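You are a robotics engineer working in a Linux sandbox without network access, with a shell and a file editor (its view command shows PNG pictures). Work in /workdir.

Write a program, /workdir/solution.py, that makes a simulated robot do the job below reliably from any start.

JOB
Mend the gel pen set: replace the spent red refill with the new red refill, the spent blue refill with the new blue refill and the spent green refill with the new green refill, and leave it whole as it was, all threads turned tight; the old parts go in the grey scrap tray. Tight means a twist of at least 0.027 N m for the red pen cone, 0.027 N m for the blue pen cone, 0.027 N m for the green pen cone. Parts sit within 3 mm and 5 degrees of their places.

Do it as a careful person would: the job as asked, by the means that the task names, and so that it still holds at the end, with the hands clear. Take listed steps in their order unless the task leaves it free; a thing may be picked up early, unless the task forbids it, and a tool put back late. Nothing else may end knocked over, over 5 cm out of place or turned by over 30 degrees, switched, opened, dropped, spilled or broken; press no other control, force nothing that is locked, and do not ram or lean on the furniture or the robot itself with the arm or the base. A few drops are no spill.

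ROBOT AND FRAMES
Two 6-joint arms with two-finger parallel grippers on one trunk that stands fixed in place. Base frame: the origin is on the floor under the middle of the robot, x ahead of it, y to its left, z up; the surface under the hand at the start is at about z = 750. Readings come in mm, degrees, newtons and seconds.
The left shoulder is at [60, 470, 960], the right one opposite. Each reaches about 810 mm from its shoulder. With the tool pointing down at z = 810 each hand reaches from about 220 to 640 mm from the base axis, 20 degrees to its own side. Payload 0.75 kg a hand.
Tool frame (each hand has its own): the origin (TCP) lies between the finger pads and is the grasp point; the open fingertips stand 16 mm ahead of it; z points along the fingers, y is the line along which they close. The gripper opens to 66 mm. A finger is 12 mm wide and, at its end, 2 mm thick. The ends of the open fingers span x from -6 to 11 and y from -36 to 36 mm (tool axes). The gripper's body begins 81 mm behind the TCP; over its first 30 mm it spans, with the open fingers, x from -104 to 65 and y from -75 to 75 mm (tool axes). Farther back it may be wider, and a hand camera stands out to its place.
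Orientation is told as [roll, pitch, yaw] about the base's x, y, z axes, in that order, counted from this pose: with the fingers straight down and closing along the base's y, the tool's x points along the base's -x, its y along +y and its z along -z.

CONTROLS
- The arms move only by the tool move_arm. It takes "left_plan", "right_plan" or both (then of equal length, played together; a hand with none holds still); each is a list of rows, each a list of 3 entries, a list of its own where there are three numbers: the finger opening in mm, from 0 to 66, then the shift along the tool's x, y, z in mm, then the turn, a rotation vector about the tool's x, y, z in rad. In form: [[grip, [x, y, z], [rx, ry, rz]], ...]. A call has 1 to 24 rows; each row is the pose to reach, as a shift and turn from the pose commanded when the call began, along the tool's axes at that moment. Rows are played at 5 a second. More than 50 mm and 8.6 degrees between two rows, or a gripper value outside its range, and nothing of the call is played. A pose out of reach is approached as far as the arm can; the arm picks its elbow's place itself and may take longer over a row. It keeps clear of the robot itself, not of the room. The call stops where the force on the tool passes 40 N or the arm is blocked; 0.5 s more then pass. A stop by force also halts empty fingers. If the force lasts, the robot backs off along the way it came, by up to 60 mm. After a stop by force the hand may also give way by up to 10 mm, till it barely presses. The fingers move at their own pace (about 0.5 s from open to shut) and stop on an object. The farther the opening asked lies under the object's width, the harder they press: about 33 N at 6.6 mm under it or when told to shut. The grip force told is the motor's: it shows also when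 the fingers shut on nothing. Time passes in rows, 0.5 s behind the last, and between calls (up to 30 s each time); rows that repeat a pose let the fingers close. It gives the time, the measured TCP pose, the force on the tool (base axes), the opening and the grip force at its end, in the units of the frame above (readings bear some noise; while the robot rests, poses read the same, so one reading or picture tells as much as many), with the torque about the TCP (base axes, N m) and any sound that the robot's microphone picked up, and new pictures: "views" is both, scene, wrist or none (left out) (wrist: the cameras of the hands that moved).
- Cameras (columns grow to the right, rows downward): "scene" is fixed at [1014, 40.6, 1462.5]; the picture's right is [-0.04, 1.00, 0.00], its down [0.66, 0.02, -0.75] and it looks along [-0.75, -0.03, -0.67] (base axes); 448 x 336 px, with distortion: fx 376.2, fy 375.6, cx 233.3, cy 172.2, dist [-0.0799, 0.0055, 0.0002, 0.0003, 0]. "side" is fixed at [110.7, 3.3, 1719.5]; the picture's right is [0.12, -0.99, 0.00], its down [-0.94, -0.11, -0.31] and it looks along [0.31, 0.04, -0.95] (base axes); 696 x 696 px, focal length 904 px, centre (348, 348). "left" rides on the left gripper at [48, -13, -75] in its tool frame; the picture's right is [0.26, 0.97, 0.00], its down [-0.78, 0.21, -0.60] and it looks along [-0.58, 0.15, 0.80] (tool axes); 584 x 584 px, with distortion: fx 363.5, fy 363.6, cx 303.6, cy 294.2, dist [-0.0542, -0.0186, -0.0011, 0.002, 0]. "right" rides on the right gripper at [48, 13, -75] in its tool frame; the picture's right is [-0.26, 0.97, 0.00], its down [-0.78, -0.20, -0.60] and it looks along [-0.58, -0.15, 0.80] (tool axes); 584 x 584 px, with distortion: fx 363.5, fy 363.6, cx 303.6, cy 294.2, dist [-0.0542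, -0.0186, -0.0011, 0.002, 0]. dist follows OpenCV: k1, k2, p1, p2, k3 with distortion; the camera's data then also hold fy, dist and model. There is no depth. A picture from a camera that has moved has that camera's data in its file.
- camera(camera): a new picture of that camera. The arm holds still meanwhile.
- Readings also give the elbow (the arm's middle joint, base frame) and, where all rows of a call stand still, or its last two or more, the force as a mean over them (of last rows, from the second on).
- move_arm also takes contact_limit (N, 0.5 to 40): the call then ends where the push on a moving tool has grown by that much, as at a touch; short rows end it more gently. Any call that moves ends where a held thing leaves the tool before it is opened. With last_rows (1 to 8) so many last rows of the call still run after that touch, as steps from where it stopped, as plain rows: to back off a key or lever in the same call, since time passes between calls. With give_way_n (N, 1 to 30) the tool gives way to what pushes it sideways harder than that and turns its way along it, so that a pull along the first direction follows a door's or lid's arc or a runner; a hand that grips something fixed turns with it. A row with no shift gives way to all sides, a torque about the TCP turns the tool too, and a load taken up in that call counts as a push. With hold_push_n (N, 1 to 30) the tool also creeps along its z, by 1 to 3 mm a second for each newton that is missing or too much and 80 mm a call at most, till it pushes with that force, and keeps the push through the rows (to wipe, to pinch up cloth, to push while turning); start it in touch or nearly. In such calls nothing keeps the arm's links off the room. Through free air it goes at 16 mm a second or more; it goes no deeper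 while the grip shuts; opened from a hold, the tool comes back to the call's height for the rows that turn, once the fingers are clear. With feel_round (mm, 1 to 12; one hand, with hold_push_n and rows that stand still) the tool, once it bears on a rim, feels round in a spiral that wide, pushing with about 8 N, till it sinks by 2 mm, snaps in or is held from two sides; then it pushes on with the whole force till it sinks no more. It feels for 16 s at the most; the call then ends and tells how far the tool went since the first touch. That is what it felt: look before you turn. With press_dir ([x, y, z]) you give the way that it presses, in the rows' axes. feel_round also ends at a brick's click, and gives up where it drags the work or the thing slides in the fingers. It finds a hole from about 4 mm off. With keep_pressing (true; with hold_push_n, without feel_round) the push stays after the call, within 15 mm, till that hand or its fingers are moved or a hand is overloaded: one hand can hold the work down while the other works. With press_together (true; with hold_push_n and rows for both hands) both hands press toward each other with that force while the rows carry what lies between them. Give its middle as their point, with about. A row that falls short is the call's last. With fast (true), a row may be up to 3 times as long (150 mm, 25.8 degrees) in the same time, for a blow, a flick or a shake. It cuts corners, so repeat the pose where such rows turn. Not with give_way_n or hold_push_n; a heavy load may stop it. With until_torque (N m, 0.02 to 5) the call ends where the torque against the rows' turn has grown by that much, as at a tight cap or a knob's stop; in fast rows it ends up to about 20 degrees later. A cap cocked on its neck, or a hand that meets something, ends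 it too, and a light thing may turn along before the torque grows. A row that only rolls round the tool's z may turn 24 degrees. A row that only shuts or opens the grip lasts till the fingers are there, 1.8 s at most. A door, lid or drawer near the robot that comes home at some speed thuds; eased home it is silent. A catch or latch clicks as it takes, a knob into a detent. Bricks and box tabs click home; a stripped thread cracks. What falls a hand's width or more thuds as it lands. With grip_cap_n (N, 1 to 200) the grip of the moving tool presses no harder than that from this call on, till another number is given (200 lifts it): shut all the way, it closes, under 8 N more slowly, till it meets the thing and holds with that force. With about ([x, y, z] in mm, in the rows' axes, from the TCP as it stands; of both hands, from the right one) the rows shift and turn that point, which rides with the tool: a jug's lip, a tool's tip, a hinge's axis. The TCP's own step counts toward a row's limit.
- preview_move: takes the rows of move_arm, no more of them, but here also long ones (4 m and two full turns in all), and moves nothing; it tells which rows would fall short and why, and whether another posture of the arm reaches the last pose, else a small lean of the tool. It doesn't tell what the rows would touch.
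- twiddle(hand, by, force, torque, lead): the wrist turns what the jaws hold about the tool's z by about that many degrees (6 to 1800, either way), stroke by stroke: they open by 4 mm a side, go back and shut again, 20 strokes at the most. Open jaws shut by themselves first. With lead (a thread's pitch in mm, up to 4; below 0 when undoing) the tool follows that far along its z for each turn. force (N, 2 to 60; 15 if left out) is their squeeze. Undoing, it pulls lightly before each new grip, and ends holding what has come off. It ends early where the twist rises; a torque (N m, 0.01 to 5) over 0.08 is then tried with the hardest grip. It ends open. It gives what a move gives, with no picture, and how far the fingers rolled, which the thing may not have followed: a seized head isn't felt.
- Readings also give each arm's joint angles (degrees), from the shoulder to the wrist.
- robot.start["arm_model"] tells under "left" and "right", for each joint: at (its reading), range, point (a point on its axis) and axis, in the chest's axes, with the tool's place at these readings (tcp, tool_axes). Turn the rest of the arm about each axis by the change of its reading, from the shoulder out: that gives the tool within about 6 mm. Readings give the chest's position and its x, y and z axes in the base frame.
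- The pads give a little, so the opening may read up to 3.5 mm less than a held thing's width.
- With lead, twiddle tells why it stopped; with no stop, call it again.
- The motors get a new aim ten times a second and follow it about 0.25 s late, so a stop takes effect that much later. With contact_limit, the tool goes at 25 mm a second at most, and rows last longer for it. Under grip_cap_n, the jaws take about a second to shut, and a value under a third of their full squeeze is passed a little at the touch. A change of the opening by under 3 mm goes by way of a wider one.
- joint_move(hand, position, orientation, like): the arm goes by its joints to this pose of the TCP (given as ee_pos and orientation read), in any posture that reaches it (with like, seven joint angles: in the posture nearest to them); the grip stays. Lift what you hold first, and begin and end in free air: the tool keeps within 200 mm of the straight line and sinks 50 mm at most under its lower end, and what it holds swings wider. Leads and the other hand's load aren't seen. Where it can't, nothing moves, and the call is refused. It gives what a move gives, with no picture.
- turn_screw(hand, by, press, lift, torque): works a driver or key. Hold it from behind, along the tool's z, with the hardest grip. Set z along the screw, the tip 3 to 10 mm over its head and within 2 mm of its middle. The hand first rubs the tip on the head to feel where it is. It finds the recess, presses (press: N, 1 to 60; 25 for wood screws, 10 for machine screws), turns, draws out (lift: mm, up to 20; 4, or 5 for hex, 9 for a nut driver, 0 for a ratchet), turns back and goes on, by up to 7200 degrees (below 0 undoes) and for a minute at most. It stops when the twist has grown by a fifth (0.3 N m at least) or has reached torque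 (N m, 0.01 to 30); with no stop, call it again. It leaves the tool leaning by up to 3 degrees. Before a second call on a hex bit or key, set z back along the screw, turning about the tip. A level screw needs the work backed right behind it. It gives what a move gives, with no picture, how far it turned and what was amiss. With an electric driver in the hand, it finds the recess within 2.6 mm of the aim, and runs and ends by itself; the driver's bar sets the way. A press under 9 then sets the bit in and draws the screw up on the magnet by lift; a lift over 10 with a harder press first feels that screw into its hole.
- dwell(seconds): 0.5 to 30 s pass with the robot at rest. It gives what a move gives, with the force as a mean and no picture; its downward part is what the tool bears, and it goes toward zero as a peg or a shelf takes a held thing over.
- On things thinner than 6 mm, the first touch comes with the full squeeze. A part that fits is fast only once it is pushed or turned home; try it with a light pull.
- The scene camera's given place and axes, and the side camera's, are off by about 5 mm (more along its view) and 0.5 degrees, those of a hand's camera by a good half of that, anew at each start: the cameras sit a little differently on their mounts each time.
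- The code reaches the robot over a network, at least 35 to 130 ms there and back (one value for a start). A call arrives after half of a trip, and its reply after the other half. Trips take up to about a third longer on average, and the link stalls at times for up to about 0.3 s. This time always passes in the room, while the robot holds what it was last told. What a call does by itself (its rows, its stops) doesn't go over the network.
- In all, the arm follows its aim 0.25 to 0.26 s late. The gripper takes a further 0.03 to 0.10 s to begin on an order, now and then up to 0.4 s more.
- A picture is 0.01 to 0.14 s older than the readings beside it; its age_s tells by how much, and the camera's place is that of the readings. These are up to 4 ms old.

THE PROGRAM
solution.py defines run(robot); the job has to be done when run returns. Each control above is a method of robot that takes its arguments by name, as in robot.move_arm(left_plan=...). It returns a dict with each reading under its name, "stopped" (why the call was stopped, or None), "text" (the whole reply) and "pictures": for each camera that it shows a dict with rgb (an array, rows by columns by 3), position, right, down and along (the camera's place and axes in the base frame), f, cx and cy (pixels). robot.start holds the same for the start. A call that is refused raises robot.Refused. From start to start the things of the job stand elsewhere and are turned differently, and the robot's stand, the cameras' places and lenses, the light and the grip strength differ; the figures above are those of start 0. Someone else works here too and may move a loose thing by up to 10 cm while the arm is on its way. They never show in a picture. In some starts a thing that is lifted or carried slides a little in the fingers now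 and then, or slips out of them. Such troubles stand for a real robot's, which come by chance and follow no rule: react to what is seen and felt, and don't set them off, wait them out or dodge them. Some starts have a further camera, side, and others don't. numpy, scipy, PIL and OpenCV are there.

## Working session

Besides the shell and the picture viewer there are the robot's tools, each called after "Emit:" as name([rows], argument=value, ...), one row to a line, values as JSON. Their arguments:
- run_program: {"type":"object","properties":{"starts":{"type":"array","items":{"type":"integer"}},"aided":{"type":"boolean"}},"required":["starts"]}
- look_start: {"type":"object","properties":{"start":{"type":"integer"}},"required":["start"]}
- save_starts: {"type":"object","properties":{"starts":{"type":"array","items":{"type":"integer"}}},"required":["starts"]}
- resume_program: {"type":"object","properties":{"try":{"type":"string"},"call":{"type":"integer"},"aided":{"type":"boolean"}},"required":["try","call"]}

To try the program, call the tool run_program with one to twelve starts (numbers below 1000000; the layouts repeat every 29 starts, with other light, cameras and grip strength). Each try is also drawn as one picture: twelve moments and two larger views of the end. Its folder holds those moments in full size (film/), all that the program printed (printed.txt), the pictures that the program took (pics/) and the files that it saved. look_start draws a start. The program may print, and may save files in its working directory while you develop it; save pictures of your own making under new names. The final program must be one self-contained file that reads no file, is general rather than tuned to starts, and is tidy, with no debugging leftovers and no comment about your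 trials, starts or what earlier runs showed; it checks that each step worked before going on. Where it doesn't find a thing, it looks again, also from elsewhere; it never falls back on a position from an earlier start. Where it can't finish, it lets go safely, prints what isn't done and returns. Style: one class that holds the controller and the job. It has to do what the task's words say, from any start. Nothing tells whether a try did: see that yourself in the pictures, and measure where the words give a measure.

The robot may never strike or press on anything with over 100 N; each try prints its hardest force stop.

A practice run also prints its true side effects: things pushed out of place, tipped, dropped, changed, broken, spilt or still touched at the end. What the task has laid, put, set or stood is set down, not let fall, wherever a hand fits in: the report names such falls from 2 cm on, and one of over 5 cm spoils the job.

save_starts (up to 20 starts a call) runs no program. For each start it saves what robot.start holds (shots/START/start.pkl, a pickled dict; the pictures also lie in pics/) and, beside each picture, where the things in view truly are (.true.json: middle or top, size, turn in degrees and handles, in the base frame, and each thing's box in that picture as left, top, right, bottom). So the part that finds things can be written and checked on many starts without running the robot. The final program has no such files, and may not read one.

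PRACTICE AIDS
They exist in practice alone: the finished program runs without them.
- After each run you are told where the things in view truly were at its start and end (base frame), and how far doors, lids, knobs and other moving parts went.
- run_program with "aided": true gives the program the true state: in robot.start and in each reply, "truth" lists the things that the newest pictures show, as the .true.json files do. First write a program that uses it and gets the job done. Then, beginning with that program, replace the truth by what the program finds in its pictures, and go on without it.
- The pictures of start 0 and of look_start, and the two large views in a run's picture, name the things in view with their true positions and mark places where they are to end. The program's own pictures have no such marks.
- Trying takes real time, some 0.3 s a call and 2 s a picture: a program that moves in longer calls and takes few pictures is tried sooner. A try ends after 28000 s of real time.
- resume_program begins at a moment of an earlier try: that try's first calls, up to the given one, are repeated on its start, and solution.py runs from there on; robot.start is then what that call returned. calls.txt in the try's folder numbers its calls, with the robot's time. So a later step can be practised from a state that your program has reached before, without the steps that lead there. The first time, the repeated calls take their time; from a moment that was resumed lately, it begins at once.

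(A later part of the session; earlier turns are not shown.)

```bash
cd /workdir && sed -n 420,860p pen.py
```

```text
            self.shift_state(prior, x)
        cov = (cov - gain @ information @ cov[used])[:n, :n]
        self.cov = (cov + cov.T) / 2
        self.seen = [(view, name, m, x[n + 3 * k]) for k, ((view, name), m) in enumerate(zip(pairs, seen))]
        agree = {}
        for (_, name), block in zip(pairs, blocks):
            agree[name] = agree.get(name, 0) + int((np.abs(block[:, -1] - block[:, :-1] @ x) < 1.0).sum())
        return agree

    def view(self, camera, reply=None):
        picture = (reply or self.read(self.robot.camera(camera=camera)))["pictures"][camera]
        return dict(camera=camera + " camera", rgb=np.asarray(picture["rgb"], np.float32), dist=np.array(picture.get("dist", [0] * 5), float),
                    f=np.array([picture["f"], picture.get("fy", picture["f"])]), c=np.array([picture["cx"], picture["cy"]]))

    # search
    def project(self, view, points):
        R, p = self.pose(view["camera"])
        return pixels(view, (points.reshape(-1, 3) - p) @ R).reshape(*points.shape[:-1], 2)

    def overhead(self, view, image, z, outside=0.0):
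        """An image from a view, laid onto the level z over the bench."""
        u = self.project(view, np.dstack([GRID, np.full(GRID.shape[:2], z)])).astype(np.float32)
        return cv2.remap(image.astype(np.float32), u, None, cv2.INTER_LINEAR, borderValue=outside)

    def upright_score(self, view, image, kind):
        """For each place on the bench, how well an upright thing there would explain an image of its colour."""
        radius, showing, blank = PROFILE[kind]
        levels = [self.overhead(view, image, BOARD + z) for z in showing + blank]
        levels = np.maximum([blur(level, radius) - blur(level, 4 * radius) for level in levels], 0) + 0.002
        return np.mean(levels[:len(showing)] ** 0.25, 0) ** 2 - 0.3 * np.mean(levels[len(showing):] ** 0.5, 0)

    def seek_stand(self, view):
        """Score, place and turn of the likeliest row of three pens."""
        maps = {c: self.upright_score(view, tint(view["rgb"], c), "pen").clip(0) for c in COLOURS}
        return max(((*peak(np.cbrt(np.prod([shifted(maps[c], turn(EZ * yaw)[:2, 1] * HOLE[c]) for c in COLOURS], 0))), yaw)
                    for yaw in np.radians(np.arange(-180, 180, 2))), key=lambda found: found[0])

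    def seek_part(self, view, name):
        """Scores for an upright part, with the other things of its colour left out."""
        colour, kind = name.split()
        image = tint(view["rgb"], colour)
        ring = self.hole(colour) + np.outer([-1, 1], EZ)
        for ends in [ring] + [[self.point(other, 0), self.point(other, LENGTH[other.split()[1]])]
                              for other in self.nodes if other.startswith(colour) and other != name]:
            width = (32 if ends is ring else 20) * view["f"][0] / np.linalg.norm(ends - self.pose(view["camera"])[1], axis=1).min()
            cv2.line(image, *self.project(view, np.array(ends)).clip(-5000, 5000).astype(int).tolist(), 0, int(min(width, 200)) + 1)
        return self.upright_score(view, image, kind)

    def seek_tray(self, view):
        """Score, place and turn of the likeliest grey rectangle amid wood."""
        wood = self.overhead(view, warmth(cv2.GaussianBlur(view["rgb"], (0, 0), 0.7)), BOARD + 12, np.nan)
        wood, seen, found = blur(np.nan_to_num(wood), 3), np.isfinite(wood).astype(np.float32), []
        for yaw in np.radians(np.arange(-90, 90, 3)):
            axes, steps = turn(EZ * yaw)[:2, :2], []
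            for k, half, other in ((0, 90, 45), (1, 45, 90)):
                for out in (axes[:, k], -axes[:, k]):
                    step = (shifted(wood, 6 * out) - shifted(wood, -6 * out)).clip(-0.15, 0.15) * shifted(seen, 12 * out) * seen
                    steps.append(np.mean([shifted(step, out * half + axes[:, 1 - k] * other * t) for t in (-0.75, -0.25, 0.25, 0.75)], 0))
            found.append((*peak(np.mean(steps, 0) + np.min(steps, 0)), yaw))
        return max(found, key=lambda f: f[0])

    # arms
    def read(self, reply):
        self.reply = reply
        self.sounds += str(reply.get("heard") or "")
        for h in HANDS:
            if h + "_ee_pos" in reply:
                arm = self.arm[h]
                R = Rotation.from_euler("xyz", reply[h + "_orientation"], degrees=True).as_matrix() @ DOWN
                joints = np.radians(reply[h + "_joint angles"])[[0, 1, 3, 4, 5, 6]] * READING_SIGN[h]
                q = inverse(h, R, np.array(reply[h + "_ee_pos"], float), joints)
                self.loosen(h, DRIFT * np.sqrt(np.abs(q - arm["q"]).clip(max=1.0)))
                arm.update(q=q, width=reply[h + "_width"], force=np.array(reply[h + "_force"]), torque=1000 * np.array(reply[h + "_ft_torque"]))
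        return reply

    def play(self, hand, aims, grip=None, **options):
        """Command joint angles, a row each, with one opening for all rows or one for each; tell whether a torque ended it."""
        arm = self.arm[hand]
        grips = np.broadcast_to(arm["grip"] if grip is None else grip, len(aims))
        for k in range(0, len(aims), 24):
            R0, p0, _ = forward(hand, arm["aim"])
            rows = []
            for aim, opening in zip(aims[k:k + 24], grips[k:]):
                R, p, _ = forward(hand, aim)
                rows.append([float(opening), (R0.T @ (p - p0)).tolist(), turn_of(R0.T @ R).tolist()])
            stopped = self.read(self.robot.move_arm(**{hand + "_plan": rows}, **options))["stopped"]
            arm["aim"], arm["grip"] = arm["q"].copy() if stopped else aim, opening
            if stopped:
                require("until_torque" in options and "torque" in stopped, stopped)
                return True
        return False

    def slack(self, hand):
        """The lead of the command at which the joints neither rise nor creep down."""
        return 0.57 * self.arm[hand]["up"] + 0.43 * self.arm[hand]["down"]

    def learn(self, hand, error):
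        """Correct the leads by how far the joints have stayed off their goals."""
        arm = self.arm[hand]
        if self.push(hand) < 2.0:
            offset = np.clip(arm["up"] - LAG_UP + error, -0.035, 0.035)
            arm["up"], arm["down"] = LAG_UP + offset, LAG_DOWN + offset

    def follow(self, hand, path, learn=True, **options):
        """Lead the joints along a path of true angles, commanding ahead of each by its friction."""
        arm = self.arm[hand]
        aims, last, way = [], arm["q"], np.zeros(6)
        for q in np.array(path) - self.nodes[hand]["dq"]:
            going = np.abs(q - last) > np.radians(0.05)
            way, last = np.where(going, np.sign(q - last), way), np.where(going, q, last)
            aims.append(last + np.select([way > 0, way < 0], [arm["up"], arm["down"]], self.slack(hand)))
        self.play(hand, self.spaced(hand, aims), **options)
        if learn:
            if way[1] > 0:
                arm["drag"] = arm["drag"][-8:] + [self.bearing(hand)]
            self.learn(hand, 0.85 * (last - arm["q"]) * np.abs(way))

    def spaced(self, hand, aims):
        """The aims, with rows put in where one would step too far."""
        out, last = [], self.arm[hand]["aim"]
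        for q in aims:
            (R0, p0, _), (R, p, _) = forward(hand, last), forward(hand, q)
            n = int(max(np.linalg.norm(p - p0) / 44, np.degrees(np.linalg.norm(turn_of(R0.T @ R))) / 7.6)) + 1
            out += list(np.linspace(last, q, n + 1)[1:])
            last = q
        return out

    def joints(self, hand):
        return self.arm[hand]["q"] + self.nodes[hand]["dq"]

    def line(self, hand, q, R, p, step=25.0):
        """Joint angles that lead the tool from the posture q straight to a pose."""
        R0, p0, _ = forward(hand, q)
        spin, path = turn_of(R @ R0.T), [q]
        n = int(max(np.linalg.norm(p - p0) / step, np.degrees(np.linalg.norm(spin)) / 6)) + 1
        for k in np.arange(1, n + 1) / n:
            path.append(inverse(hand, turn(spin * k) @ R0, p0 + (p - p0) * k, path[-1]))
        return path[1:]

    def move(self, hand, R, *places, step=30.0, **options):
        path = [self.joints(hand)]
        for p in places:
            path += self.line(hand, path[-1], R, p, step)
        self.follow(hand, path[1:], **options)

    def swing(self, hand, R, p, **options):
        """Change the posture by turning the wrist joints evenly while the tool point goes straight."""
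        q0, goal = self.joints(hand), posture(hand, R, p)
        p0, path = forward(hand, q0)[1], []
        n = int(max(np.linalg.norm(p - p0) / 35, np.degrees(np.abs(goal - q0).max()) / 6)) + 1
        for k in np.arange(1, n + 1) / n:
            q = q0 + (goal - q0) * k
            for _ in range(4):
                _, at, twists = forward(hand, q)
                J = (twists[:3] - skew(at) @ twists[3:])[:, :3]
                q[:3] += J.T @ np.linalg.solve(J @ J.T + 400 * np.eye(3), p0 + (p - p0) * k - at)
            path.append(q)
        self.follow(hand, path, **options)

    def sinking(self, hand, local):
        """The way that a point of the tool goes, for each millimetre down, when the shoulder alone lowers it; and the angle for that."""
        R, p, twists = forward(hand, self.joints(hand))
        way = twists[:3, 1] + np.cross(twists[3:, 1], p + R @ local)
        return way / -way[2], -1 / way[2]

    def steer(self, hand, local, goal, tolerance=(0.9, 0.9, 1.5), above=0.0, tries=8):
        """Bring a point that rides with the tool to goal, or so far above that it would sink to goal, with the joints that stick least.

        The tolerances lie along the pads, across them, and upward. Tells how many steps it took."""
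        arm, tolerance = self.arm[hand], np.array(tolerance)
        way_down = self.sinking(hand, local)[0]
        goal = goal - above * way_down
        for attempt in range(tries):
            R, p, twists = forward(hand, self.joints(hand))
            at, across = p + R @ local, unit(R[:, 1] * [1, 1, 0])
            axes = np.array([np.cross(across, EZ), across, EZ])
            axes[:2, 2] = axes[:2] @ way_down * (above > 0)
            miss = axes @ (goal - at)
            if (np.abs(miss) < tolerance).all():
                return attempt
            if np.hypot(*miss[:2]) > 4 or abs(miss[2]) > tolerance[2] + 0.5:
                self.move(hand, R, p + goal - at)
                continue
            J = axes @ (twists[:3] - skew(at) @ twists[3:]) / tolerance[:, None]
            ease = np.array([0.15, 0.0, 0.2, 1.0, 1.0, 20.0 if abs(miss[1]) < 1.5 and abs(local[0]) > 15 else 1.0]) ** 2
            wanted = miss / tolerance * (np.abs(miss) > 0.7 * tolerance)
            step = 0.9 * ease * (J.T @ np.linalg.solve((J * ease) @ J.T + np.diag([300, 300, 3000]), wanted))
            if abs(miss[2]) > tolerance[2]:
                step[1] -= 0.7 * miss[2] * self.sinking(hand, local)[1]
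            way = np.sign(step) * (np.linalg.norm(J * step, axis=0) > 0.25)
            goal_q = arm["q"] + step * np.abs(way)
            self.play(hand, [goal_q + np.select([way > 0, way < 0], [arm["up"], arm["down"]], self.slack(hand))])
            self.learn(hand, 0.6 * (goal_q - arm["q"]))
        return tries

    def bearing(self, hand):
        """The upward force on the tool, as the shoulder joint feels it."""
        arm = self.arm[hand]
        _, p, twists = forward(hand, arm["q"])
        way = twists[:3, 1] + np.cross(twists[3:, 1], p)
        return (arm["force"] @ way + arm["torque"] @ twists[3:, 1]) / way[2]

    def push(self, hand):
        """How much harder the tool bears down than it does when it sinks through free air."""
        return self.bearing(hand) - np.median(self.arm[hand]["drag"] or [5.0])

    def sink(self, hand, local, depth, force):
        """Lower a point of the tool by the shoulder alone, in small steps, until it has sunk by depth or pushes with a force."""
        arm, rate = self.arm[hand], self.sinking(hand, local)[1]
        first, aim = arm["q"][1], self.relax(hand)
        aim[1] = first + arm["up"][1]
        for _ in range(int(depth / 2 + force) + 4):
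            aim = aim + 2.0 * rate * np.eye(6)[1]
            self.play(hand, [aim])
            if arm["q"][1] - first > depth * rate or self.push(hand) > force:
                break

    def relax(self, hand):
        """The command that keeps a free arm where it is."""
        return self.arm[hand]["q"] + self.slack(hand)

    def set_down(self, hand, R, p, force=2.5, most=24.0, until=None):
        """Lower the tool to p and on in small steps until it pushes with a force or a sound is heard; tell whether it did."""
        self.move(hand, R, p + 3 * EZ, step=8)
        for depth in np.arange(0.0, most, 2.0):
            if self.push(hand) > force or (until and until in self.sounds):
                return True
            self.move(hand, R, p - depth * EZ, step=6, learn=False)
        return False

    # looking
    def sights(self, hands, names):
        """Pictures from hand cameras, each with the things to fit in it. From below, caps and cones are too dark to fit."""
        if self.standing:
            self.assume(self.standing, 0 * EZ, EZ, BOARD, 0.3)
        names = list(dict.fromkeys(names))
        for name in names:
            if self.nodes[name]["parent"] in HANDS:
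                self.may_have_slid(name, 0.3, 0.6)
        return [(self.view(h), [name for name in names if h == "left" or not name.endswith(("cap", "cone"))] + [h] * (self.arm[h]["width"] > 60))
                for h in hands]

    def sees(self, sights, name, least):
        """Fit the sights, provided that they show a thing about where it is thought to be."""
        before = self.snapshot()
        if self.fit(sights)[name] >= least:
            return True
        self.restore(before)
        return False

    def expect(self, hands, name, others=(), least=8):
        require(self.sees(self.sights(hands, [name, *others]), name, least), f"the {name} is not where it was")

    def check_held(self, hand, name, hands, others=(), least=4):
        """Insist that a part is still held, and find how it has slid or pivoted between the pads."""
        require(self.holds(hand, name), f"the {name} has left the fingers")
        sights = self.sights(hands, [name, *others])
        self.may_have_slid(name, 1.0, 1.0)
        before, best = self.snapshot(), None
        for slide, pivot in [(0, 0)] + [(mm, 0) for mm in (-14, -7, 7, 14)] + [(0, degrees) for degrees in (-14, -7, 7, 14)]:
            self.restore(before)
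            node, spin = self.nodes[name], turn(EY * np.radians(pivot))
            node["R"], node["p"] = spin @ node["R"], PADS + spin @ (node["p"] - PADS + node["R"][:, 2] * slide)
            if slide or pivot:
                self.may_have_slid(name, 1.5, 2.0)
            agree = self.fit(sights)[name] - 6 * bool(slide or pivot)
            if best is None or agree > best[0]:
                best = agree, self.snapshot()
        self.restore(best[1] if best[0] >= least else before)
        require(best[0] >= least, f"the {name} is not seen in the fingers")

    def parent(self, name):
        return self.nodes[name]["parent"]

    def parts(self, parent):
        return [name for name, node in self.nodes.items() if node["parent"] == parent and name.startswith(COLOURS)]

    def landmarks(self):
        barrels = self.parts("stand")
        return ["stand"] + barrels + [name for barrel in barrels for name in self.parts(barrel) if name.endswith("cap")]

    def hole(self, colour):
        R, p = self.pose("stand")
        return p + R[:, 1] * HOLE[colour]

    def set_home(self, name, sigma):
        """From now on a part sits where it belongs."""
        colour, kind = name.split()
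        if kind == "barrel":
            self.add(name, "stand", np.eye(3), np.array([0, HOLE[colour], -37.0]), sigma)
        else:
            self.add(name, colour + " barrel", np.eye(3), SEAT[kind] * EZ, sigma)

    def overlook(self, hand, place, attempt=0):
        """A picture of the bench round a place from high up; each attempt takes it from elsewhere."""
        aside, back, tilt = ((50, 120, 0), (-10, 150, -12), (130, 150, -5), (50, 60, 5))[attempt]
        p = np.array([np.clip(place[0] - back, 260, 400), np.clip(place[1] * SIDE[hand] + aside, -60, 360) * SIDE[hand], 1040])
        self.go(hand, tool_axes(-SIDE[hand] * 10, np.clip((place[0] - p[0]) / 6 + tilt, 0, 20)), p)
        return self.view(hand)

    def find_stand(self, hand, near, moved):
        for attempt in range(4):
            view, before = self.overlook(hand, near, attempt), self.snapshot()
            score, place, yaw = self.seek_stand(view)
            if score < 0.2:
                continue
            R, p = turn(EZ * yaw), np.r_[place, STAND]
            if moved:
                self.add("stand", None, R, p, self.spread([30, 30, 0.2], [0, 0, 5]))
            points = np.array([[0, y, 55.0] for y in HOLE.values()])
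            self.sighted(view, "stand", points, p + points @ R.T)
            if sum(self.fit([(view, self.landmarks())]).values()) > 60:
                if self.arm[hand]["width"] > 60:
                    self.fit([(view, [hand])])
                return
            self.restore(before)
        raise RuntimeError("the pen stand is not found")

    def find_part(self, name, near):
        """Find a refill in its block, or a cap or cone that stands on the board; tell whether it was found."""
        for attempt in range(4):
            view = self.overlook("left", near, attempt)
            scores, before = self.seek_part(view, name), self.snapshot()
            for _ in range(3):
                score, place = peak(scores)
                if score < 0.12:
                    break
                self.add(name, None, np.eye(3), np.r_[place, BOARD], self.spread([2.5, 2.5, 0.2], [0.5, 0.5, 10]))
                if self.sees([(view, [name])], name, 22 if name.endswith("refill") else 12):
                    return True
                scores[np.linalg.norm(GRID - place, axis=2) < 25] = 0
            if name in before[0]:
                self.nodes[name].update(before[0][name])
        return False

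    def find_tray(self, near):
        for attempt in range(4):
            view = self.overlook("right", near, attempt)
            score, place, yaw = self.seek_tray(view)
            if score > 0.15:
                self.add("tray", None, turn(EZ * yaw), np.r_[place, BOARD + 4], self.spread(0, 0))
                self.grey = np.median(self.tray_floor(view))
                return
        raise RuntimeError("the scrap tray is not found")

    def tray_floor(self, view):
        """How warm in colour the places look where the floor of the tray should show."""
        R, p = self.pose("tray")
        points = p + np.mgrid[-66:67:12, -24:25:8, :1].reshape(3, -1).T @ R.T
        (Rc, eye), u = self.pose(view["camera"]), self.project(view, points)
        shown = ((points - eye) @ Rc[:, 2] > 20) & (u > 2).all(1) & (u < np.array(view["rgb"].shape[1::-1]) - 3).all(1) & ~self.hidden(eye, points)
        return sample(warmth(cv2.GaussianBlur(view["rgb"], (0, 0), 2)), u[None])[0][shown]

    def survey(self):
        scene = self.view("scene", self.robot.start)
        score, place, yaw = self.seek_stand(scene)
        known = score > 0.2
        self.add("stand", None, turn(EZ * yaw), np.r_[place if known else GRID.mean((0, 1)), STAND], self.spread([10, 10, 0.2], [0, 0, 2]))
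        for c in COLOURS:
            self.set_home(c + " barrel", self.spread([0.2, 0.2, 0.1], [0.3, 0.3, 0]))
            for kind in ("cap", "cone", "spent"):
                self.set_home(f"{c} {kind}", self.spread(0.1, 0))
        self.find_stand("left", self.point("stand", 0) + 60 * EY, not known)
        beside = self.point("stand", 0) + [-80, 170, 0]
        for c in COLOURS:
            require(self.find_part(c + " refill", beside), f"the new {c} refill is not found")
        self.rest("left")
        self.find_stand("right", self.point("stand", 0), False)
        self.find_tray(self.seek_tray(scene)[1])
        self.work = self.clear_spot(WORK, 35)

    def clear_spot(self, wish, room):
        """The place on the board nearest to a wish that has room round it."""
        free = GRID[..., 0] > 260
        for name in ["stand", "tray"] + self.parts(None):
            R, p = self.pose(name)
            half = {"stand": (32, 115), "tray": (90, 45)}.get(name, (22, 22) if name.endswith("refill") else (6, 6))
            free &= np.linalg.norm((np.abs((GRID - p[:2]) @ R[:2, :2]) - half).clip(0), axis=2) > room
        return np.r_[peak(np.where(free, -np.linalg.norm(GRID - wish, axis=2), -np.inf))[1], BOARD]

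    # handling
    def safe_height(self, hand):
        """The height of the tool at which it, and what it holds, passes over everything on the bench."""
        return max([TRAVEL] + [CLEAR + self.pose(hand)[1][2] - self.point(name, 0)[2] for name in self.parts(hand)])

    def rise(self, hand):
        """Lift a hand to a safe height; an empty one draws back along its fingers as it goes."""
        R, p = self.pose(hand)
        lift, back = self.safe_height(hand) - p[2], -R[:, 2] * [1, 1, 0] * (not self.parts(hand))
        if lift > 10:
            self.move(hand, R, p + 25 * back + 4 * EZ, p + 55 * back + min(lift, 20) * EZ, p + 70 * back + lift * EZ)

    def go(self, hand, R, p, grip=None):
        """Take a hand over the things on the bench to a pose, unless it is there."""
        R0, p0 = self.pose(hand)
        if np.linalg.norm(p - p0) > 8 or np.linalg.norm(turn_of(R0.T @ R)) > 0.1 or grip not in (None, self.arm[hand]["grip"]):
            self.rise(hand)
            self.swing(hand, R, p, grip=grip)

    def rest(self, hand):
        self.go(hand, UPRIGHT if hand == "left" else tool_axes(40, 20), np.array([300.0, SIDE[hand] * 260.0, max(1010, self.safe_height(hand))]))

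    def fingers(self, hand, opening, **options):
        """Take the load off the arm, then move the fingers."""
        self.play(hand, [self.relax(hand)] * 3, [self.arm[hand]["grip"]] * 2 + [opening], **options)

    def holds(self, hand, name):
        low, high = WIDTH[name.split()[1]]
        return low < self.arm[hand]["width"] < high

    def close_on(self, hand, local, name, height, force=200, tolerance=(0.9, 0.9, 1.4)):
        """Shut the fingers on an upright part at a height along it. Their width tells when they are too low or too high."""
        opening = self.arm[hand]["grip"]
        for _ in range(3):
            self.steer(hand, local, self.point(name, height), tolerance)
            self.fingers(hand, 0, grip_cap_n=force)
            if self.holds(hand, name):
                return
            width = self.arm[hand]["width"]
            self.fingers(hand, opening)
            if width < 0.8:
                break
            self.nodes[name]["p"] = self.nodes[name]["p"] + 2.5 * np.sign(width - np.mean(WIDTH[name.split()[1]])) * EZ
        raise RuntimeError(f"the fingers miss the {name}")

    def hold(self, hand, name, height):
        """From now on a part, gripped at a height along it, rides with a hand."""
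        R, p = self.relative(name, hand)
        at = (p + R[:, 2] * height) * [1, 0, 1]
        R = turn(np.cross(R[:, 2], unit(R[:, 2] * [1, 0, 1]))) @ R
        self.add(name, hand, R, at - R[:, 2] * height, self.spread(0.3, [0.4, 0.4, 10 * name.endswith("cap")]))
        self.may_have_slid(name, 1.0, 1.0)

    def carrying(self, hand, name, R, foot, axis=EZ):
        """The tool pose near the axes R that puts a held part's foot at a place and its axis along a direction."""
        Rp, pp = self.relative(name, hand)
        for _ in range(2):
            R = turn(np.cross((R @ Rp)[:, 2], axis)) @ R
        return R, foot - R @ pp

    def mouth(self, name):
```

```bash
cd /workdir && sed -n 860,1400p pen.py
```

```text
    def mouth(self, name):
        """The middle of the opening that a part's foot has to enter or go over."""
        colour, kind = name.split()
        return self.hole(colour) if kind == "barrel" else self.point(colour + " barrel", LENGTH["barrel"])

    def seat(self, hand, name, axes, hands, others, tolerance, depth, force=2.5):
        """Lead the foot of a held part into or over its opening by depth, trying again where it lands on the rim."""
        def aim(height):
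            return self.carrying(hand, name, axes, self.mouth(name) + height * EZ, self.pose(others[0])[0][:, 2])

        def sunk():
            return self.mouth(name)[2] - self.point(name, 0)[2]

        for attempt in range(12):
            R, p = aim(5)
            self.move(hand, R, p + 5 * EZ, p, step=5)
            aside = turn(EZ * 2.4 * attempt) @ EX * tolerance * min(attempt // 3, 2)
            for ease in (1.0, 1.4):
                self.expect(hands, name, others, 6)
                foot = self.relative(name, hand)[1]
                if not self.steer(hand, foot, self.mouth(name) + aside, (tolerance * ease, tolerance * ease, 2.0), above=4.5):
                    break
            deep = depth > 8
            self.sink(hand, foot, (5 if deep else depth + 2) - sunk(), force)
            if deep and sunk() > 1.5:
                self.move(hand, *aim(-depth), step=4, learn=False)
            self.check_held(hand, name, hands, others)
            if sunk() > depth / 2:
                return
            if deep and self.push(hand) > force:
                self.may_have_slid(name, 1.0, 0.3)
                self.assume(name, 0 * EZ, EZ, self.mouth(name)[2], 0.8, others[0])
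        raise RuntimeError(f"the {name} does not go into place")

    # the barrel and the spent refill, in the right hand
    def level(self, colour):
        """Axes of the right tool for gripping a pen in the stand from the side."""
        return tool_axes(azimuth_of(self.hole(colour) - SHOULDER["right"]) - 23, 82)

    def watch(self, colour):
        self.go("left", tool_axes(-60, 25), self.hole(colour) + [-45, 105, 150], 66)

    def come_beside(self, colour):
        """Bring the open right fingers round a barrel in the stand, unless they are there."""
        barrel, R = colour + " barrel", self.level(colour)
        if np.linalg.norm(self.pose("right")[1] + R @ PADS - self.point(barrel, 82)) < 15:
            return
        back = unit(R[:, 2] * [-1, -1, 0])
        self.rest("left")
        self.go("right", R, self.point(barrel, 82) + back * 70 + 110 * EZ, 26)
        self.move("right", R, self.point(barrel, 92) + back * 70, self.point(barrel, 92) + back * 45)
        self.loosen("stand", self.spread([1.5, 1.5, 0], [0, 0, 0.5]))
        self.expect(["right"], barrel, self.landmarks())
        self.move("right", R, self.point(barrel, 82) - R @ PADS, step=15)

    def grip_barrel(self, colour):
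        barrel = colour + " barrel"
        self.come_beside(colour)
        self.expect(["right"], barrel, self.landmarks())
        self.close_on("right", PADS, barrel, 82, tolerance=(1.2, 0.9, 1.5))
        self.hold("right", barrel, 82)

    def lift_barrel(self, barrel):
        """Lift the held barrel over the stand's top, and draw it back from between the pens."""
        (R, p), foot = self.pose("right"), self.point(barrel, 0)
        self.standing, p = None, p + max(STAND + 16 - foot[2], 0) * EZ
        self.move("right", R, p, step=12)
        require(self.holds("right", barrel), f"the {barrel} has left the fingers")
        back = foot[0] + 75 - self.hole(barrel.split()[0])[0]
        if back > 5:
            self.move("right", R, p - back * EX)

    def to_work(self, colour):
        """Stand the held barrel upright on the board, which then takes the pushes of the left hand."""
        barrel = colour + " barrel"
        self.rise("left")
        if np.linalg.norm((self.point(barrel, 0) - self.work)[:2]) > 20:
            self.rest("left")
            self.lift_barrel(barrel)
            R, p = self.carrying("right", barrel, HOLDING, self.work)
            self.move("right", R, p + 55 * EZ, p + 14 * EZ)
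        for attempt in range(3):
            self.standing = None
            require(self.set_down("right", *self.carrying("right", barrel, HOLDING, self.work)), f"the {barrel} does not reach the board")
            self.may_have_slid(barrel, max(0.3, abs(self.point(barrel, 0)[2] - BOARD) - 2), 0.3)
            self.standing = barrel
            self.travel(self.work, None if self.parts("left") else 22)
            self.check_held("right", barrel, HANDS, [name for name in self.parts(barrel) if name.endswith("cap")], 8)
            if self.pose(barrel)[0][2, 2] > np.cos(np.radians(3)):
                break

    def put_back(self, colour):
        barrel = colour + " barrel"
        self.rest("left")
        self.lift_barrel(barrel)
        R, p = self.carrying("right", barrel, self.level(colour), self.hole(colour) + 20 * EZ)
        self.move("right", R, p - 75 * EX, p)
        self.watch(colour)
        self.loosen("stand", self.spread([1.5, 1.5, 0], [0, 0, 0.5]))
        self.check_held("right", barrel, HANDS, self.landmarks(), 8)
        self.expect(["left"], "stand", [barrel] + self.landmarks(), 20)
        self.seat("right", barrel, self.level(colour), ["left"], self.landmarks(), 0.8, 12)
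        self.set_down("right", *self.carrying("right", barrel, self.level(colour), self.hole(colour) - 37 * EZ))
        self.check_held("right", barrel, ["left"], self.landmarks())
        require(self.point(barrel, 0)[2] < STAND - 31, f"the {barrel} sticks in its hole")
        self.fingers("right", 20)
        self.set_home(barrel, self.spread([0.7, 0.7, 0.1], [1.0, 1.0, 0]))
        self.expect(HANDS, barrel, self.landmarks())

    def draw_spent(self, colour):
        barrel, spent, R = colour + " barrel", colour + " spent", self.level(colour)
        self.come_beside(colour)
        self.watch(colour)
        self.move("right", R, self.point(spent, 121.5) - R @ PINCH, step=15)
        self.expect(HANDS, barrel, self.landmarks() + [spent])
        self.close_on("right", PINCH, spent, 121.5, tolerance=(1.5, 1.0, 1.0))
        self.hold("right", spent, 121.5)
        R, p = self.pose("right")
        for height, step in ((20, 5), (135, 12)):
            self.move("right", R, p + height * EZ, step=step)
            require(self.holds("right", spent), f"the {spent} has left the fingers")
        self.expect(["left"], barrel, self.landmarks())
        self.move("right", R, p + 155 * EZ, p + 155 * EZ - 70 * EX)

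    def scrap(self, colour):
        spent = colour + " spent"
        self.rest("left")
        self.find_tray(self.point("tray", 0))
        Rt, pt = self.pose("tray")
        along = Rt[:, 0] * np.sign(Rt[:, 0] @ (pt - SHOULDER["right"]))
        foot = pt - 64 * along + Rt[:, 1] * HOLE[colour] * 0.18 + 11 * EZ
        R, p = self.carrying("right", spent, tool_axes(azimuth_of(along)), foot, along)
        self.swing("right", R, p + 180 * EZ)
        for height, step in ((45, 30), (0, 10)):
            self.move("right", R, p + height * EZ, step=step)
            require(np.mean(self.tray_floor(self.view("right")) > self.grey + 0.5) < 0.2, "the scrap tray is not where it was")
        require(self.holds("right", spent), f"the {spent} has left the fingers")
        self.fingers("right", 14)
        self.attach(spent, "tray", self.spread(0, 0))
        self.rise("right")

    # cap, cone and new refill, in the left hand
    def travel(self, place, grip=None, axes=UPRIGHT):
        """Bring the left hand high over a place."""
        self.go("left", axes, np.r_[place[:2], self.safe_height("left")], grip)

    def come_over(self, name, height, others, roll=0):
        """Bring the open left fingertips from above round an upright part, to a height along it."""
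        self.travel(self.point(name, 0), 22)
        self.move("left", UPRIGHT, self.point(name, height + 50) - UPRIGHT @ TIPS)
        self.loosen(name, self.spread([1.5, 1.5, 0], 0) * (not others))
        self.expect(["left"], name, others)
        R = UPRIGHT @ turn(np.radians(roll) * EZ)
        if roll:
            self.roll(roll, 22)
            self.expect(["left"], name, others)
        self.move("left", R, self.point(name, height + 16) - R @ TIPS, self.point(name, height + 2) - R @ TIPS, step=12)
        self.expect(HANDS if others else ["left"], name, others)

    def pull_off(self, name, height, lift):
        """Lift the gripped cap or cone off its barrel."""
        barrel, (R, p) = self.parent(name), self.pose("left")
        self.hold("left", name, height)
        self.standing = None
        self.move("left", R, p + lift * EZ, step=6, learn=False)
        self.check_held("left", name, HANDS, [barrel])
        if self.relative(name, barrel)[1][2] < 130:
            self.move("left", R, p, step=6, learn=False)
            self.fingers("left", 22)
            raise RuntimeError(f"the {name} does not come off")

    def park(self, colour):
        """Stand what the left hand holds on the board."""
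        name = self.parts("left")[0]
        spot = self.spots[name] if name in self.spots else self.clear_spot(PARKING[name.split()[1]], 32)
        self.travel(spot)
        self.move("left", *self.carrying("left", name, UPRIGHT, spot + (60 if name in self.spots else 18) * EZ))
        self.check_held("left", name, ["left"])
        R, p = self.carrying("left", name, UPRIGHT, spot)
        require(self.set_down("left", R, p), f"the {name} does not reach the board")
        axes, foot = self.pose(name)
        self.fingers("left", 22)
        self.add(name, None, turn(EZ * np.radians(azimuth_of(axes[:, 0]))), np.r_[foot[:2], BOARD], self.spread([1.5, 1.5, 0.3], [0, 0, 10]))
        self.move("left", R, p + 40 * EZ)
        self.expect(["left"], name)

    def pick(self, name, height, force):
        """Take a part that stands on the board, unless it is held already."""
        if self.parent(name) is None:
            self.come_over(name, height, [])
            self.close_on("left", TIPS, name, height, force)
            self.hold("left", name, height)
            R, p = self.pose("left")
            self.move("left", R, p + 20 * EZ, step=8)
            self.check_held("left", name, ["left"])

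    def bring_over(self, name, barrel, height, axes):
        self.travel(self.point(barrel, 0), axes=axes)
        self.move("left", *self.carrying("left", name, axes, self.point(barrel, height + 6), self.pose(barrel)[0][:, 2]), step=8)
        self.check_held("left", name, HANDS, [barrel])
        self.steer("left", self.relative(name, "left")[1], self.point(barrel, height), (1.0, 1.0, 2.5))

    def roll(self, degrees, grip, rise=0.0, **options):
        """Move the left fingers, then roll the wrist about the line through the fingertips' grip point."""
        arm = self.arm["left"]
        path = [self.relax("left")] * 2 if grip != arm["grip"] else [arm["aim"]]
        R0, p0, _ = forward("left", path[0])
        n = int(np.ceil(abs(degrees) / 23))
        for k in np.arange(1, n + 1) / n:
            R = R0 @ turn(np.radians(degrees) * k * EZ)
            path.append(inverse("left", R, p0 + (R0 - R) @ TIPS + rise * k * EZ, path[-1]))
        if grip == arm["grip"]:
            return self.play("left", path[1:], **options)
        return self.play("left", path, [arm["grip"]] + [grip] * (n + 1), **options)

    def wind(self, colour, degrees):
        """Keep track of the cone's height as it is turned on or off."""
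        cone = colour + " cone"
        self.wound[colour] = max(self.wound[colour] + degrees, 0)
        self.set_home(cone, self.spread([0.1, 0.1, 0.6], 0))
        self.nodes[cone]["p"] = (SEAT["cone"] + max(THREAD - self.wound[colour], 0) * LEAD) * EZ
        require(self.holds("left", cone), f"the {cone} has left the fingers")

    def twist(self):
        """The torque that the left wrist bears about its tool, in N m."""
        arm, torques = self.arm["left"], []
        for _ in range(5):
            self.read(self.robot.dwell(seconds=0.5))
            torques.append(-arm["torque"] @ forward("left", arm["q"])[0][:, 2] / 1000)
        return np.mean(torques)

    def uncap(self, colour):
        cap = colour + " cap"
        self.come_over(cap, 22, [colour + " barrel"])
        self.close_on("left", TIPS, cap, 22)
        self.pull_off(cap, 22, 42)

    def uncone(self, colour):
        barrel, cone = colour + " barrel", colour + " cone"
        self.come_over(cone, 6, [barrel], 300)
        for stroke in range(3):
            if stroke:
                self.roll(300, 23)
                self.expect(["left"], cone, [barrel])
            self.close_on("left", TIPS, cone, 6, TWIST_GRIP)
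            self.roll(-300, 0, 300 * LEAD)
            self.wind(colour, -300)
        self.expect(HANDS, cone, [barrel])
        self.fingers("left", 0)
        self.pull_off(cone, 6, 28)

    def fetch_refill(self, colour):
        refill = colour + " refill"
        block = [name for name in self.parts(None) if name.endswith("refill") and name not in self.lost]
        R = tool_axes(azimuth_of(self.point(refill, 0) - SHOULDER["left"]), 13)
        self.go("left", R, self.point(refill, 185) - R @ PINCH, 18)
        self.loosen(refill, self.spread([1.5, 1.5, 0], 0))
        self.expect(["left"], refill, block, 15)
        self.move("left", R, self.point(refill, 135) - R @ PINCH)
        self.expect(["left"], refill, block, 15)
        self.move("left", R, self.point(refill, 109.5) - R @ PINCH, step=10)
        self.expect(["left"], refill, least=15)
        self.spots[refill] = self.point(refill, 0)
        self.close_on("left", PINCH, refill, 109)
        self.hold("left", refill, 109)
        R, p = self.pose("left")
        self.move("left", R, p + 45 * EZ, step=10)
        self.move("left", R, p + 155 * EZ)
        self.check_held("left", refill, ["left"])

    def insert(self, colour):
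        refill, barrel = colour + " refill", colour + " barrel"
        axes = tool_axes(azimuth_of(self.work - SHOULDER["left"]), 13)
        self.swing("left", *self.carrying("left", refill, axes, self.point(barrel, 148)))
        self.check_held("left", refill, HANDS, [barrel])
        self.seat("left", refill, axes, HANDS, [barrel], 0.5, 12)
        for above in (62, 32, 8):
            R, p = self.carrying("left", refill, axes, self.mouth(refill), self.pose(barrel)[0][:, 2])
            Rp, pp = self.relative(refill, "left")
            p = p + self.pose(barrel)[0][:, 2] * (above - (PINCH - pp) @ Rp[:, 2])
            self.move("left", R, p, step=8, learn=False)
            if above > 8:
                self.check_held("left", refill, HANDS, [barrel])
        self.fingers("left", 16)
        self.set_home(refill, self.spread([0.3, 0.3, 0.5], 0))
        self.move("left", R, p + 45 * EZ, step=12)
        self.expect(HANDS, refill, [barrel], 4)

    def cone_on(self, colour):
        barrel, cone = colour + " barrel", colour + " cone"
        self.pick(cone, 5.5, TWIST_GRIP)
        self.bring_over(cone, barrel, 140, UPRIGHT)
        self.seat("left", cone, UPRIGHT, HANDS, [barrel], 0.7, 5, 4.0)
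        self.wind(colour, -self.wound[colour])

    def tighten(self, colour):
        """Turn the cone on until the wrist feels it stop, then on till the pads slip, and measure the twist."""
        barrel, cone, arm = colour + " barrel", colour + " cone", self.arm["left"]
        if not self.holds("left", cone):
            self.come_over(cone, 5.5, [barrel])
        signs = 0
        for stroke in range(6):
            if not self.holds("left", cone):
                self.close_on("left", TIPS, cone, 5.5, TWIST_GRIP + 2 * max(stroke - 2, 0))
            start, twist = arm["q"][5], 0.0
            if self.wound[colour] < 450:
                self.roll(300, 0, -300 * LEAD)
            else:
                signs += self.roll(200, 0, -120 * LEAD, until_torque=0.02)
                for _ in range(2):
                    self.roll(45, 0)
                    twist = self.twist()
                    signs += twist > TIGHT + FRICTION
                    if twist > TIGHT + FRICTION and signs > 1:
                        break
            turned = np.degrees(arm["q"][5] - start)
            self.wind(colour, turned)
            self.roll(-turned, 23)
            self.expect(HANDS, cone, [barrel])
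            if twist > TIGHT + FRICTION and signs > 1:
                break
        self.standing = None
        if twist > TIGHT + FRICTION and signs > 1 and self.wound[colour] > THREAD:
            print(f"The {cone} is tight: the wrist felt {twist:.3f} N m after {self.wound[colour]:.0f} degrees.")
            self.fast.add(cone)
        else:
            self.uncone(colour)
            raise RuntimeError(f"the {cone} did not screw home")

    def cap_on(self, colour):
        barrel, cap = colour + " barrel", colour + " cap"
        self.pick(cap, 22, 200)
        clip = self.pose(barrel)[0].T @ UPRIGHT @ self.relative(cap, "left")[0][:, 0]
        axes = turn(EZ * np.radians(np.clip(-azimuth_of(clip), -25, 25))) @ UPRIGHT
        self.bring_over(cap, barrel, 136, axes)
        self.sounds = ""
        self.seat("left", cap, axes, HANDS, [barrel], 0.7, 4, 9.0)
        R, p = self.carrying("left", cap, axes, self.point(barrel, SEAT["cap"]), self.pose(barrel)[0][:, 2])
        if "snap" not in self.sounds:
            self.set_down("left", R, p, 20.0, until="snap")
        self.fingers("left", 22)
        self.set_home(cap, self.spread([0.1, 0.1, 0.3 if "snap" in self.sounds else 2], 0))
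        self.move("left", R, p + 55 * EZ)
        require("snap" in self.sounds, f"the {cap} does not snap on")
        self.fast.add(cap)
        self.expect(["left"], cap, [barrel])

    # the job
    def recover(self, colour):
        """Get empty hands clear, and find again whatever has moved or has left the fingers."""
        for hand in HANDS:
            for name in self.parts(hand):
                if not self.holds(hand, name):
                    offset = self.point(name, 0) - self.mouth(name)
                    if np.hypot(*offset[:2]) < 8 and offset[2] < (20 if name.endswith(("cap", "cone")) else 3):
                        self.set_home(name, self.spread([0.3, 0.3, 1.5], 0))
                    else:
                        self.attach(name, None, self.spread(0, 0))
                        self.lost.add(name)
            if not self.parts(hand):
                self.fingers(hand, max(self.arm[hand]["grip"], 22))
            if colour + " barrel" not in self.parts(hand):
                self.rest(hand)
        self.standing = None
        view = self.overlook("left", self.point("stand", 0))
        self.loosen("stand", self.spread([2, 2, 0], [0, 0, 1]))
        if not self.sees([(view, self.landmarks())], "stand", 35):
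            self.find_stand("left", self.point("stand", 0), True)
        for name in self.parts(None):
            if name.startswith(colour) and name.split()[1] in PROFILE:
                near = self.point(name, 0)
                self.loosen(name, self.spread([2, 2, 0], 0))
                if self.sees([(self.overlook("left", near), [name])], name, 14) or self.find_part(name, near):
                    self.lost.discard(name)
        self.shaken = False

    def next_step(self, colour, giving_up):
        """The step that a pen needs next, told from where its parts are; None when there is none."""
        barrel = colour + " barrel"
        fitted, left, right = ({name.split()[1] for name in self.parts(parent)} for parent in (barrel, "left", "right"))
        if self.shaken:
            return self.recover
        if "spent" in right:
            return self.scrap
        if giving_up or any(name.startswith(colour) and not name.endswith("spent") for name in self.lost):
            step, needs = None, None
        elif "spent" in fitted:
            step, needs = self.uncap if "cap" in fitted else self.uncone if "cone" in fitted else self.draw_spent, None
        elif "refill" not in fitted:
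            step, needs = self.insert if "refill" in left else self.fetch_refill, "refill"
        elif colour + " cone" not in self.fast:
            step, needs = self.tighten if "cone" in fitted else self.cone_on, "cone"
        elif colour + " cap" not in self.fast:
            step, needs = self.uncap if "cap" in fitted else self.cap_on, "cap"
        else:
            step, needs = None, None
        if left - {needs}:
            return self.park
        if step in (None, self.draw_spent):
            return self.put_back if right else step
        return step if self.standing else self.to_work if right else self.grip_barrel

    def mend(self, colour):
        """Work through the steps of one pen. After too many troubles, only put down what the hands hold."""
        troubles = 0
        while step := self.next_step(colour, troubles > 8):
            try:
                step(colour)
            except (RuntimeError, self.robot.Refused) as trouble:
                print(f"Trouble with the {colour} pen: {str(trouble).replace('spent', 'spent refill')}.")
                troubles, self.shaken = troubles + 1, True
                require(troubles < 13, f"the {colour} pen cannot be put down")

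    def let_go(self):
        """Lower what the hands still hold onto whatever lies beneath, and open them."""
        for hand in HANDS:
            try:
                for name in self.parts(hand):
                    R, p = self.pose(hand)
                    self.set_down(hand, R, p - 3 * EZ, most=self.point(name, 0)[2] - BOARD + 10)
                    self.attach(name, None, self.spread(0, 0))
                self.fingers(hand, max(self.arm[hand]["grip"], 22))
                self.rest(hand)
            except (RuntimeError, self.robot.Refused) as trouble:
                print(f"The {hand} hand does not get clear: {trouble}.")

    def undone(self, colour):
        barrel = colour + " barrel"
        if colour + " refill" not in self.nodes:
            return ["nothing is done"]
        checks = {"the spent refill is not in the tray": self.parent(colour + " spent") == "tray",
                  "the new refill is not in the pen": self.parent(colour + " refill") == barrel,
                  "the cone is not tight": colour + " cone" in self.fast, "the cap is not snapped on": colour + " cap" in self.fast,
                  "the pen is not in the stand": self.parent(barrel) == "stand"}
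        return [fault for fault, done in checks.items() if not done]

    def run(self):
        try:
            self.survey()
            for colour in COLOURS:
                self.mend(colour)
        except Exception as trouble:
            print(f"Stopping: {trouble}.")
        self.let_go()
        for colour in COLOURS:
            print(f"The {colour} pen: {'; '.join(self.undone(colour)) or 'mended'}.")


def run(robot):
    PenMender(robot).run()
```

```bash
cd /workdir && cat dbg.py full.py ed.py why.sh stats.py step.sh
```

```text
import numpy as np, cv2, pickle, time, sys, traceback, builtins
from PIL import Image
import pen
from pen import *
np.set_printoptions(precision=2,suppress=True,linewidth=220)
LOG=open('log.txt','w',buffering=1) if '/runs/' in __import__('os').getcwd() else sys.stdout
def log(*a): builtins.print(*a,file=LOG)
def both(*a):
    log('PRINT',*a); builtins.print(*a)
    if sys.exc_info()[0] not in (None,RuntimeError): log(traceback.format_exc())
pen.print=both
def node_of(k):
    w=k.split()
    return w[1]+' spent' if w[0]=='spent' else w[1]+' refill' if w[0]=='new' else 'tray' if 'tray' in k else 'stand' if k=='pen stand' else k.replace(' pen','')
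SAVE=LOG is not sys.stdout
def overlay(s,view):
    im=cv2.resize(np.clip(view['rgb']*1.4,0,255).astype(np.uint8),None,fx=2,fy=2,interpolation=cv2.INTER_CUBIC)
    for v,name,(rows,off,found,nrm,u),dil in s.seen:
        if v is view:
            for uu,o,f,n in zip(u,off,found,nrm):
                cv2.circle(im,tuple(np.int32(uu*2+1)),1,(255,255,0) if f and abs(o-dil)<1 else (0,255,255),-1)
                if f and abs(o-dil)>=1: cv2.circle(im,tuple(np.int32((uu+o*n)*2+1)),1,(255,0,255),-1)
    return Image.fromarray(im)
def summary(s):
    return ' '.join(f"{v['camera'][0].upper()}:{name[0]+name.split()[-1][:4] if ' ' in name else name[:4]} {int((m[2]&(abs(m[1]-dil)<1)).sum())}/{len(m[1])}" for v,name,m,dil in s.seen if len(m[1])>3)
class Counter:
    def __init__(s,r): s.r=r; s.n=0; s.start=r.start; s.Refused=r.Refused
    def __getattr__(s,k):
        def f(**a):
            out=getattr(s.r,k)(**a); s.n+=1; return out
        return f
SKIP=('robot','seen','reply','last','multi')
class Dbg:
    nfit=0; nmark=0; last=None; multi=None; colour=''
    def mark(s,label):
        log('MARK',label,'call',s.robot.n)
        d={k:v for k,v in s.__dict__.items() if k not in SKIP}; d['reply']={k:v for k,v in s.reply.items() if k!='pictures'}
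        pickle.dump((d,s.robot.n),open(f'state_{label}.pkl','wb'))
    @classmethod
    def resume(c,robot,run,label):
        s=c.__new__(c); d,n=pickle.load(open(f'/workdir/runs/{run}/state_{label}.pkl','rb')); s.__dict__.update(d); s.robot=Counter(robot); s.robot.n=n; return s
    def dump(s,sights):
        s.nfit+=1
        if SAVE: pickle.dump(({k:v for k,v in s.__dict__.items() if k not in SKIP},[({**v,'rgb':v['rgb'].astype(np.uint8)},n) for v,n in sights],s.reply.get('truth')),open(f'fit{s.nfit:03d}.pkl','wb'))
    def fit(s,sights):
        again=sights is s.last; s.last=sights
        if not again: s.dump(sights)
        a=super().fit(sights)
        if s.multi is not None: s.multi.append(a)
        if not again:
            log(f'  fit{s.nfit:03d}',summary(s)); s.tr(*a)
        return a
    def check_held(s,hand,name,*a,**k):
        s.multi=[]; old=dict(s.nodes[name])
        try: return super().check_held(hand,name,*a,**k)
        finally:
            c=[m[name] for m in s.multi]; s.multi=None; n=s.nodes[name]
            if c:
                slide=(n['p']-PADS)@n['R'][:,2]-(old['p']-PADS)@old['R'][:,2]; piv=np.degrees(turn_of(n['R']@old['R'].T)[1])
                other=max(c[1:])-6>c[0]
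                log('  held',name,c,'slide %.1f pivot %.1f'%(slide,piv),'OTHERGUESS' if other else '')
                if other: s.tr(name)
    def tray_floor(s,view):
        s.dump([(view,[])]); w=super().tray_floor(view); log(f'  tray{s.nfit:03d}',len(w),np.percentile(w,[10,50,80,100]) if len(w) else ''); return w
    def seat(s,hand,name,*a,**k):
        super().seat(hand,name,*a,**k); log('  seated',name,(s.point(name,0)-s.mouth(name)).round(1))
    def twist(s):
        t=super().twist(); log('  twist %.3f'%t); return t
    def tr(s,*names):
        for t in s.reply.get('truth') or []:
            n=node_of(t['name'])
            if n in names and n.startswith(s.colour) and s.colour and n in s.nodes:
                R,p=s.pose(n)
                log('     TRUE',n,t.get('centre',t.get('top')),'y',t['yaw'],'t',t.get('tilt'),f"est mid {(p+R[:,2]*LENGTH[n.split()[1]]/2).round(1)} tilt {np.degrees(R[:2,2]).round(1)}"+(' yaw %.0f'%(azimuth_of(R[:,0])-90) if n.endswith('cap') else ''))
    def show(s,h,tag=''):
        a=s.arm[h];r=s.reply;R,p=s.pose(h)
        log(f"{s.robot.n:3d} {tag:7s}{h[0]} t{r['t']:6.1f} p",p.round(1),'lag',np.degrees(a['aim']-a['q']).round(1),'F',a['force'],'T',r[h+'_ft_torque'],'B %.1f'%s.bearing(h),'w',a['width'],r.get(h+'_grip_force'),(r['stopped'] or '')[:70],r.get('heard') or '')
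    def play(s,h,*a,**k):
        f=sys._getframe(1)
        while f.f_code.co_name in('follow',): f=f.f_back
        try: return super().play(h,*a,**k)
        finally: s.show(h,f.f_code.co_name)
    def steer(s,h,local,goal,*a,**k):
        r=super().steer(h,local,goal,*a,**k); R,p=s.pose(h); log('    miss',(goal-p-R@local).round(1),'steps',r); return r

STEPS='survey grip_barrel to_work uncap uncone park put_back draw_spent scrap fetch_refill insert cone_on tighten cap_on recover let_go'.split()
def marked(cls):
    for n in STEPS:
        def f(s,*a,n=n,**k):
            if a: s.colour=a[0]
            log('==',n,*a)
            try: return getattr(super(cls,s),n)(*a,**k)
            finally: s.nmark+=1; s.mark(f'{s.nmark:02d}_{n}')
        setattr(cls,n,f)
    return cls
@marked
class X(Dbg,PenMender): pass
import sys; sys.path.insert(0,'/workdir')
from dbg import *
def run(robot):
    X(Counter(robot)).run()
class Ed:
    def __init__(s,f='pen.py'): s.f=f; s.s=open(f).read()
    def __call__(s,a,b,n=1):
        assert s.s.count(a)==n,(a,s.s.count(a)); s.s=s.s.replace(a,b); open(s.f,'w').write(s.s)
for d in /workdir/runs/$1_*; do echo "$(basename $d): $(grep -c '^==' $d/log.txt) steps, t$(grep -o ' t *[0-9.]* p' $d/log.txt | tail -1| tr -d ' tp') | $(grep -h '^PRINT\|Error' $d/log.txt | sed 's/PRINT //;s/ is tight: the wrist felt//;s/N m after //;s/ degrees//;s/The //;s/Trouble with the/!!/;s/ pen: mended/+/' | tr '\n' ' ' | cut -c1-900)"; done
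import re,glob,sys,collections
# per step: calls, sim time and pecks
for d in sorted(glob.glob(f'runs/{sys.argv[1]}_*')):
    step=None; out=[]; pk=0; last=''
    for l in open(d+'/log.txt'):
        if l.startswith('=='):
            if step and pk: out.append(f'{step}{pk}')
            step=l.split()[1][:3]; pk=0
        m=re.match(r'\s*\d+ (\w+)',l)
        if m:
            if m[1].startswith('sink') and not last.startswith('sink'): pk+=1
            last=m[1]
    if step and pk: out.append(f'{step}{pk}')
    print(d[9:],' '.join(out))
# step.sh rundir step nth width sed
awk -v s="$2" -v k="$3" '/^== /{on=0; if($2==s){n++; if(n==k) on=1}} on' runs/$1/log.txt > /tmp/x/log.txt
/workdir/lg.sh /tmp/x ${4:-170} "s/lag \[[^]]*\] //;s/ T \[[^]]*\]//;s/ F \[[^]]*\]//;$5"
```

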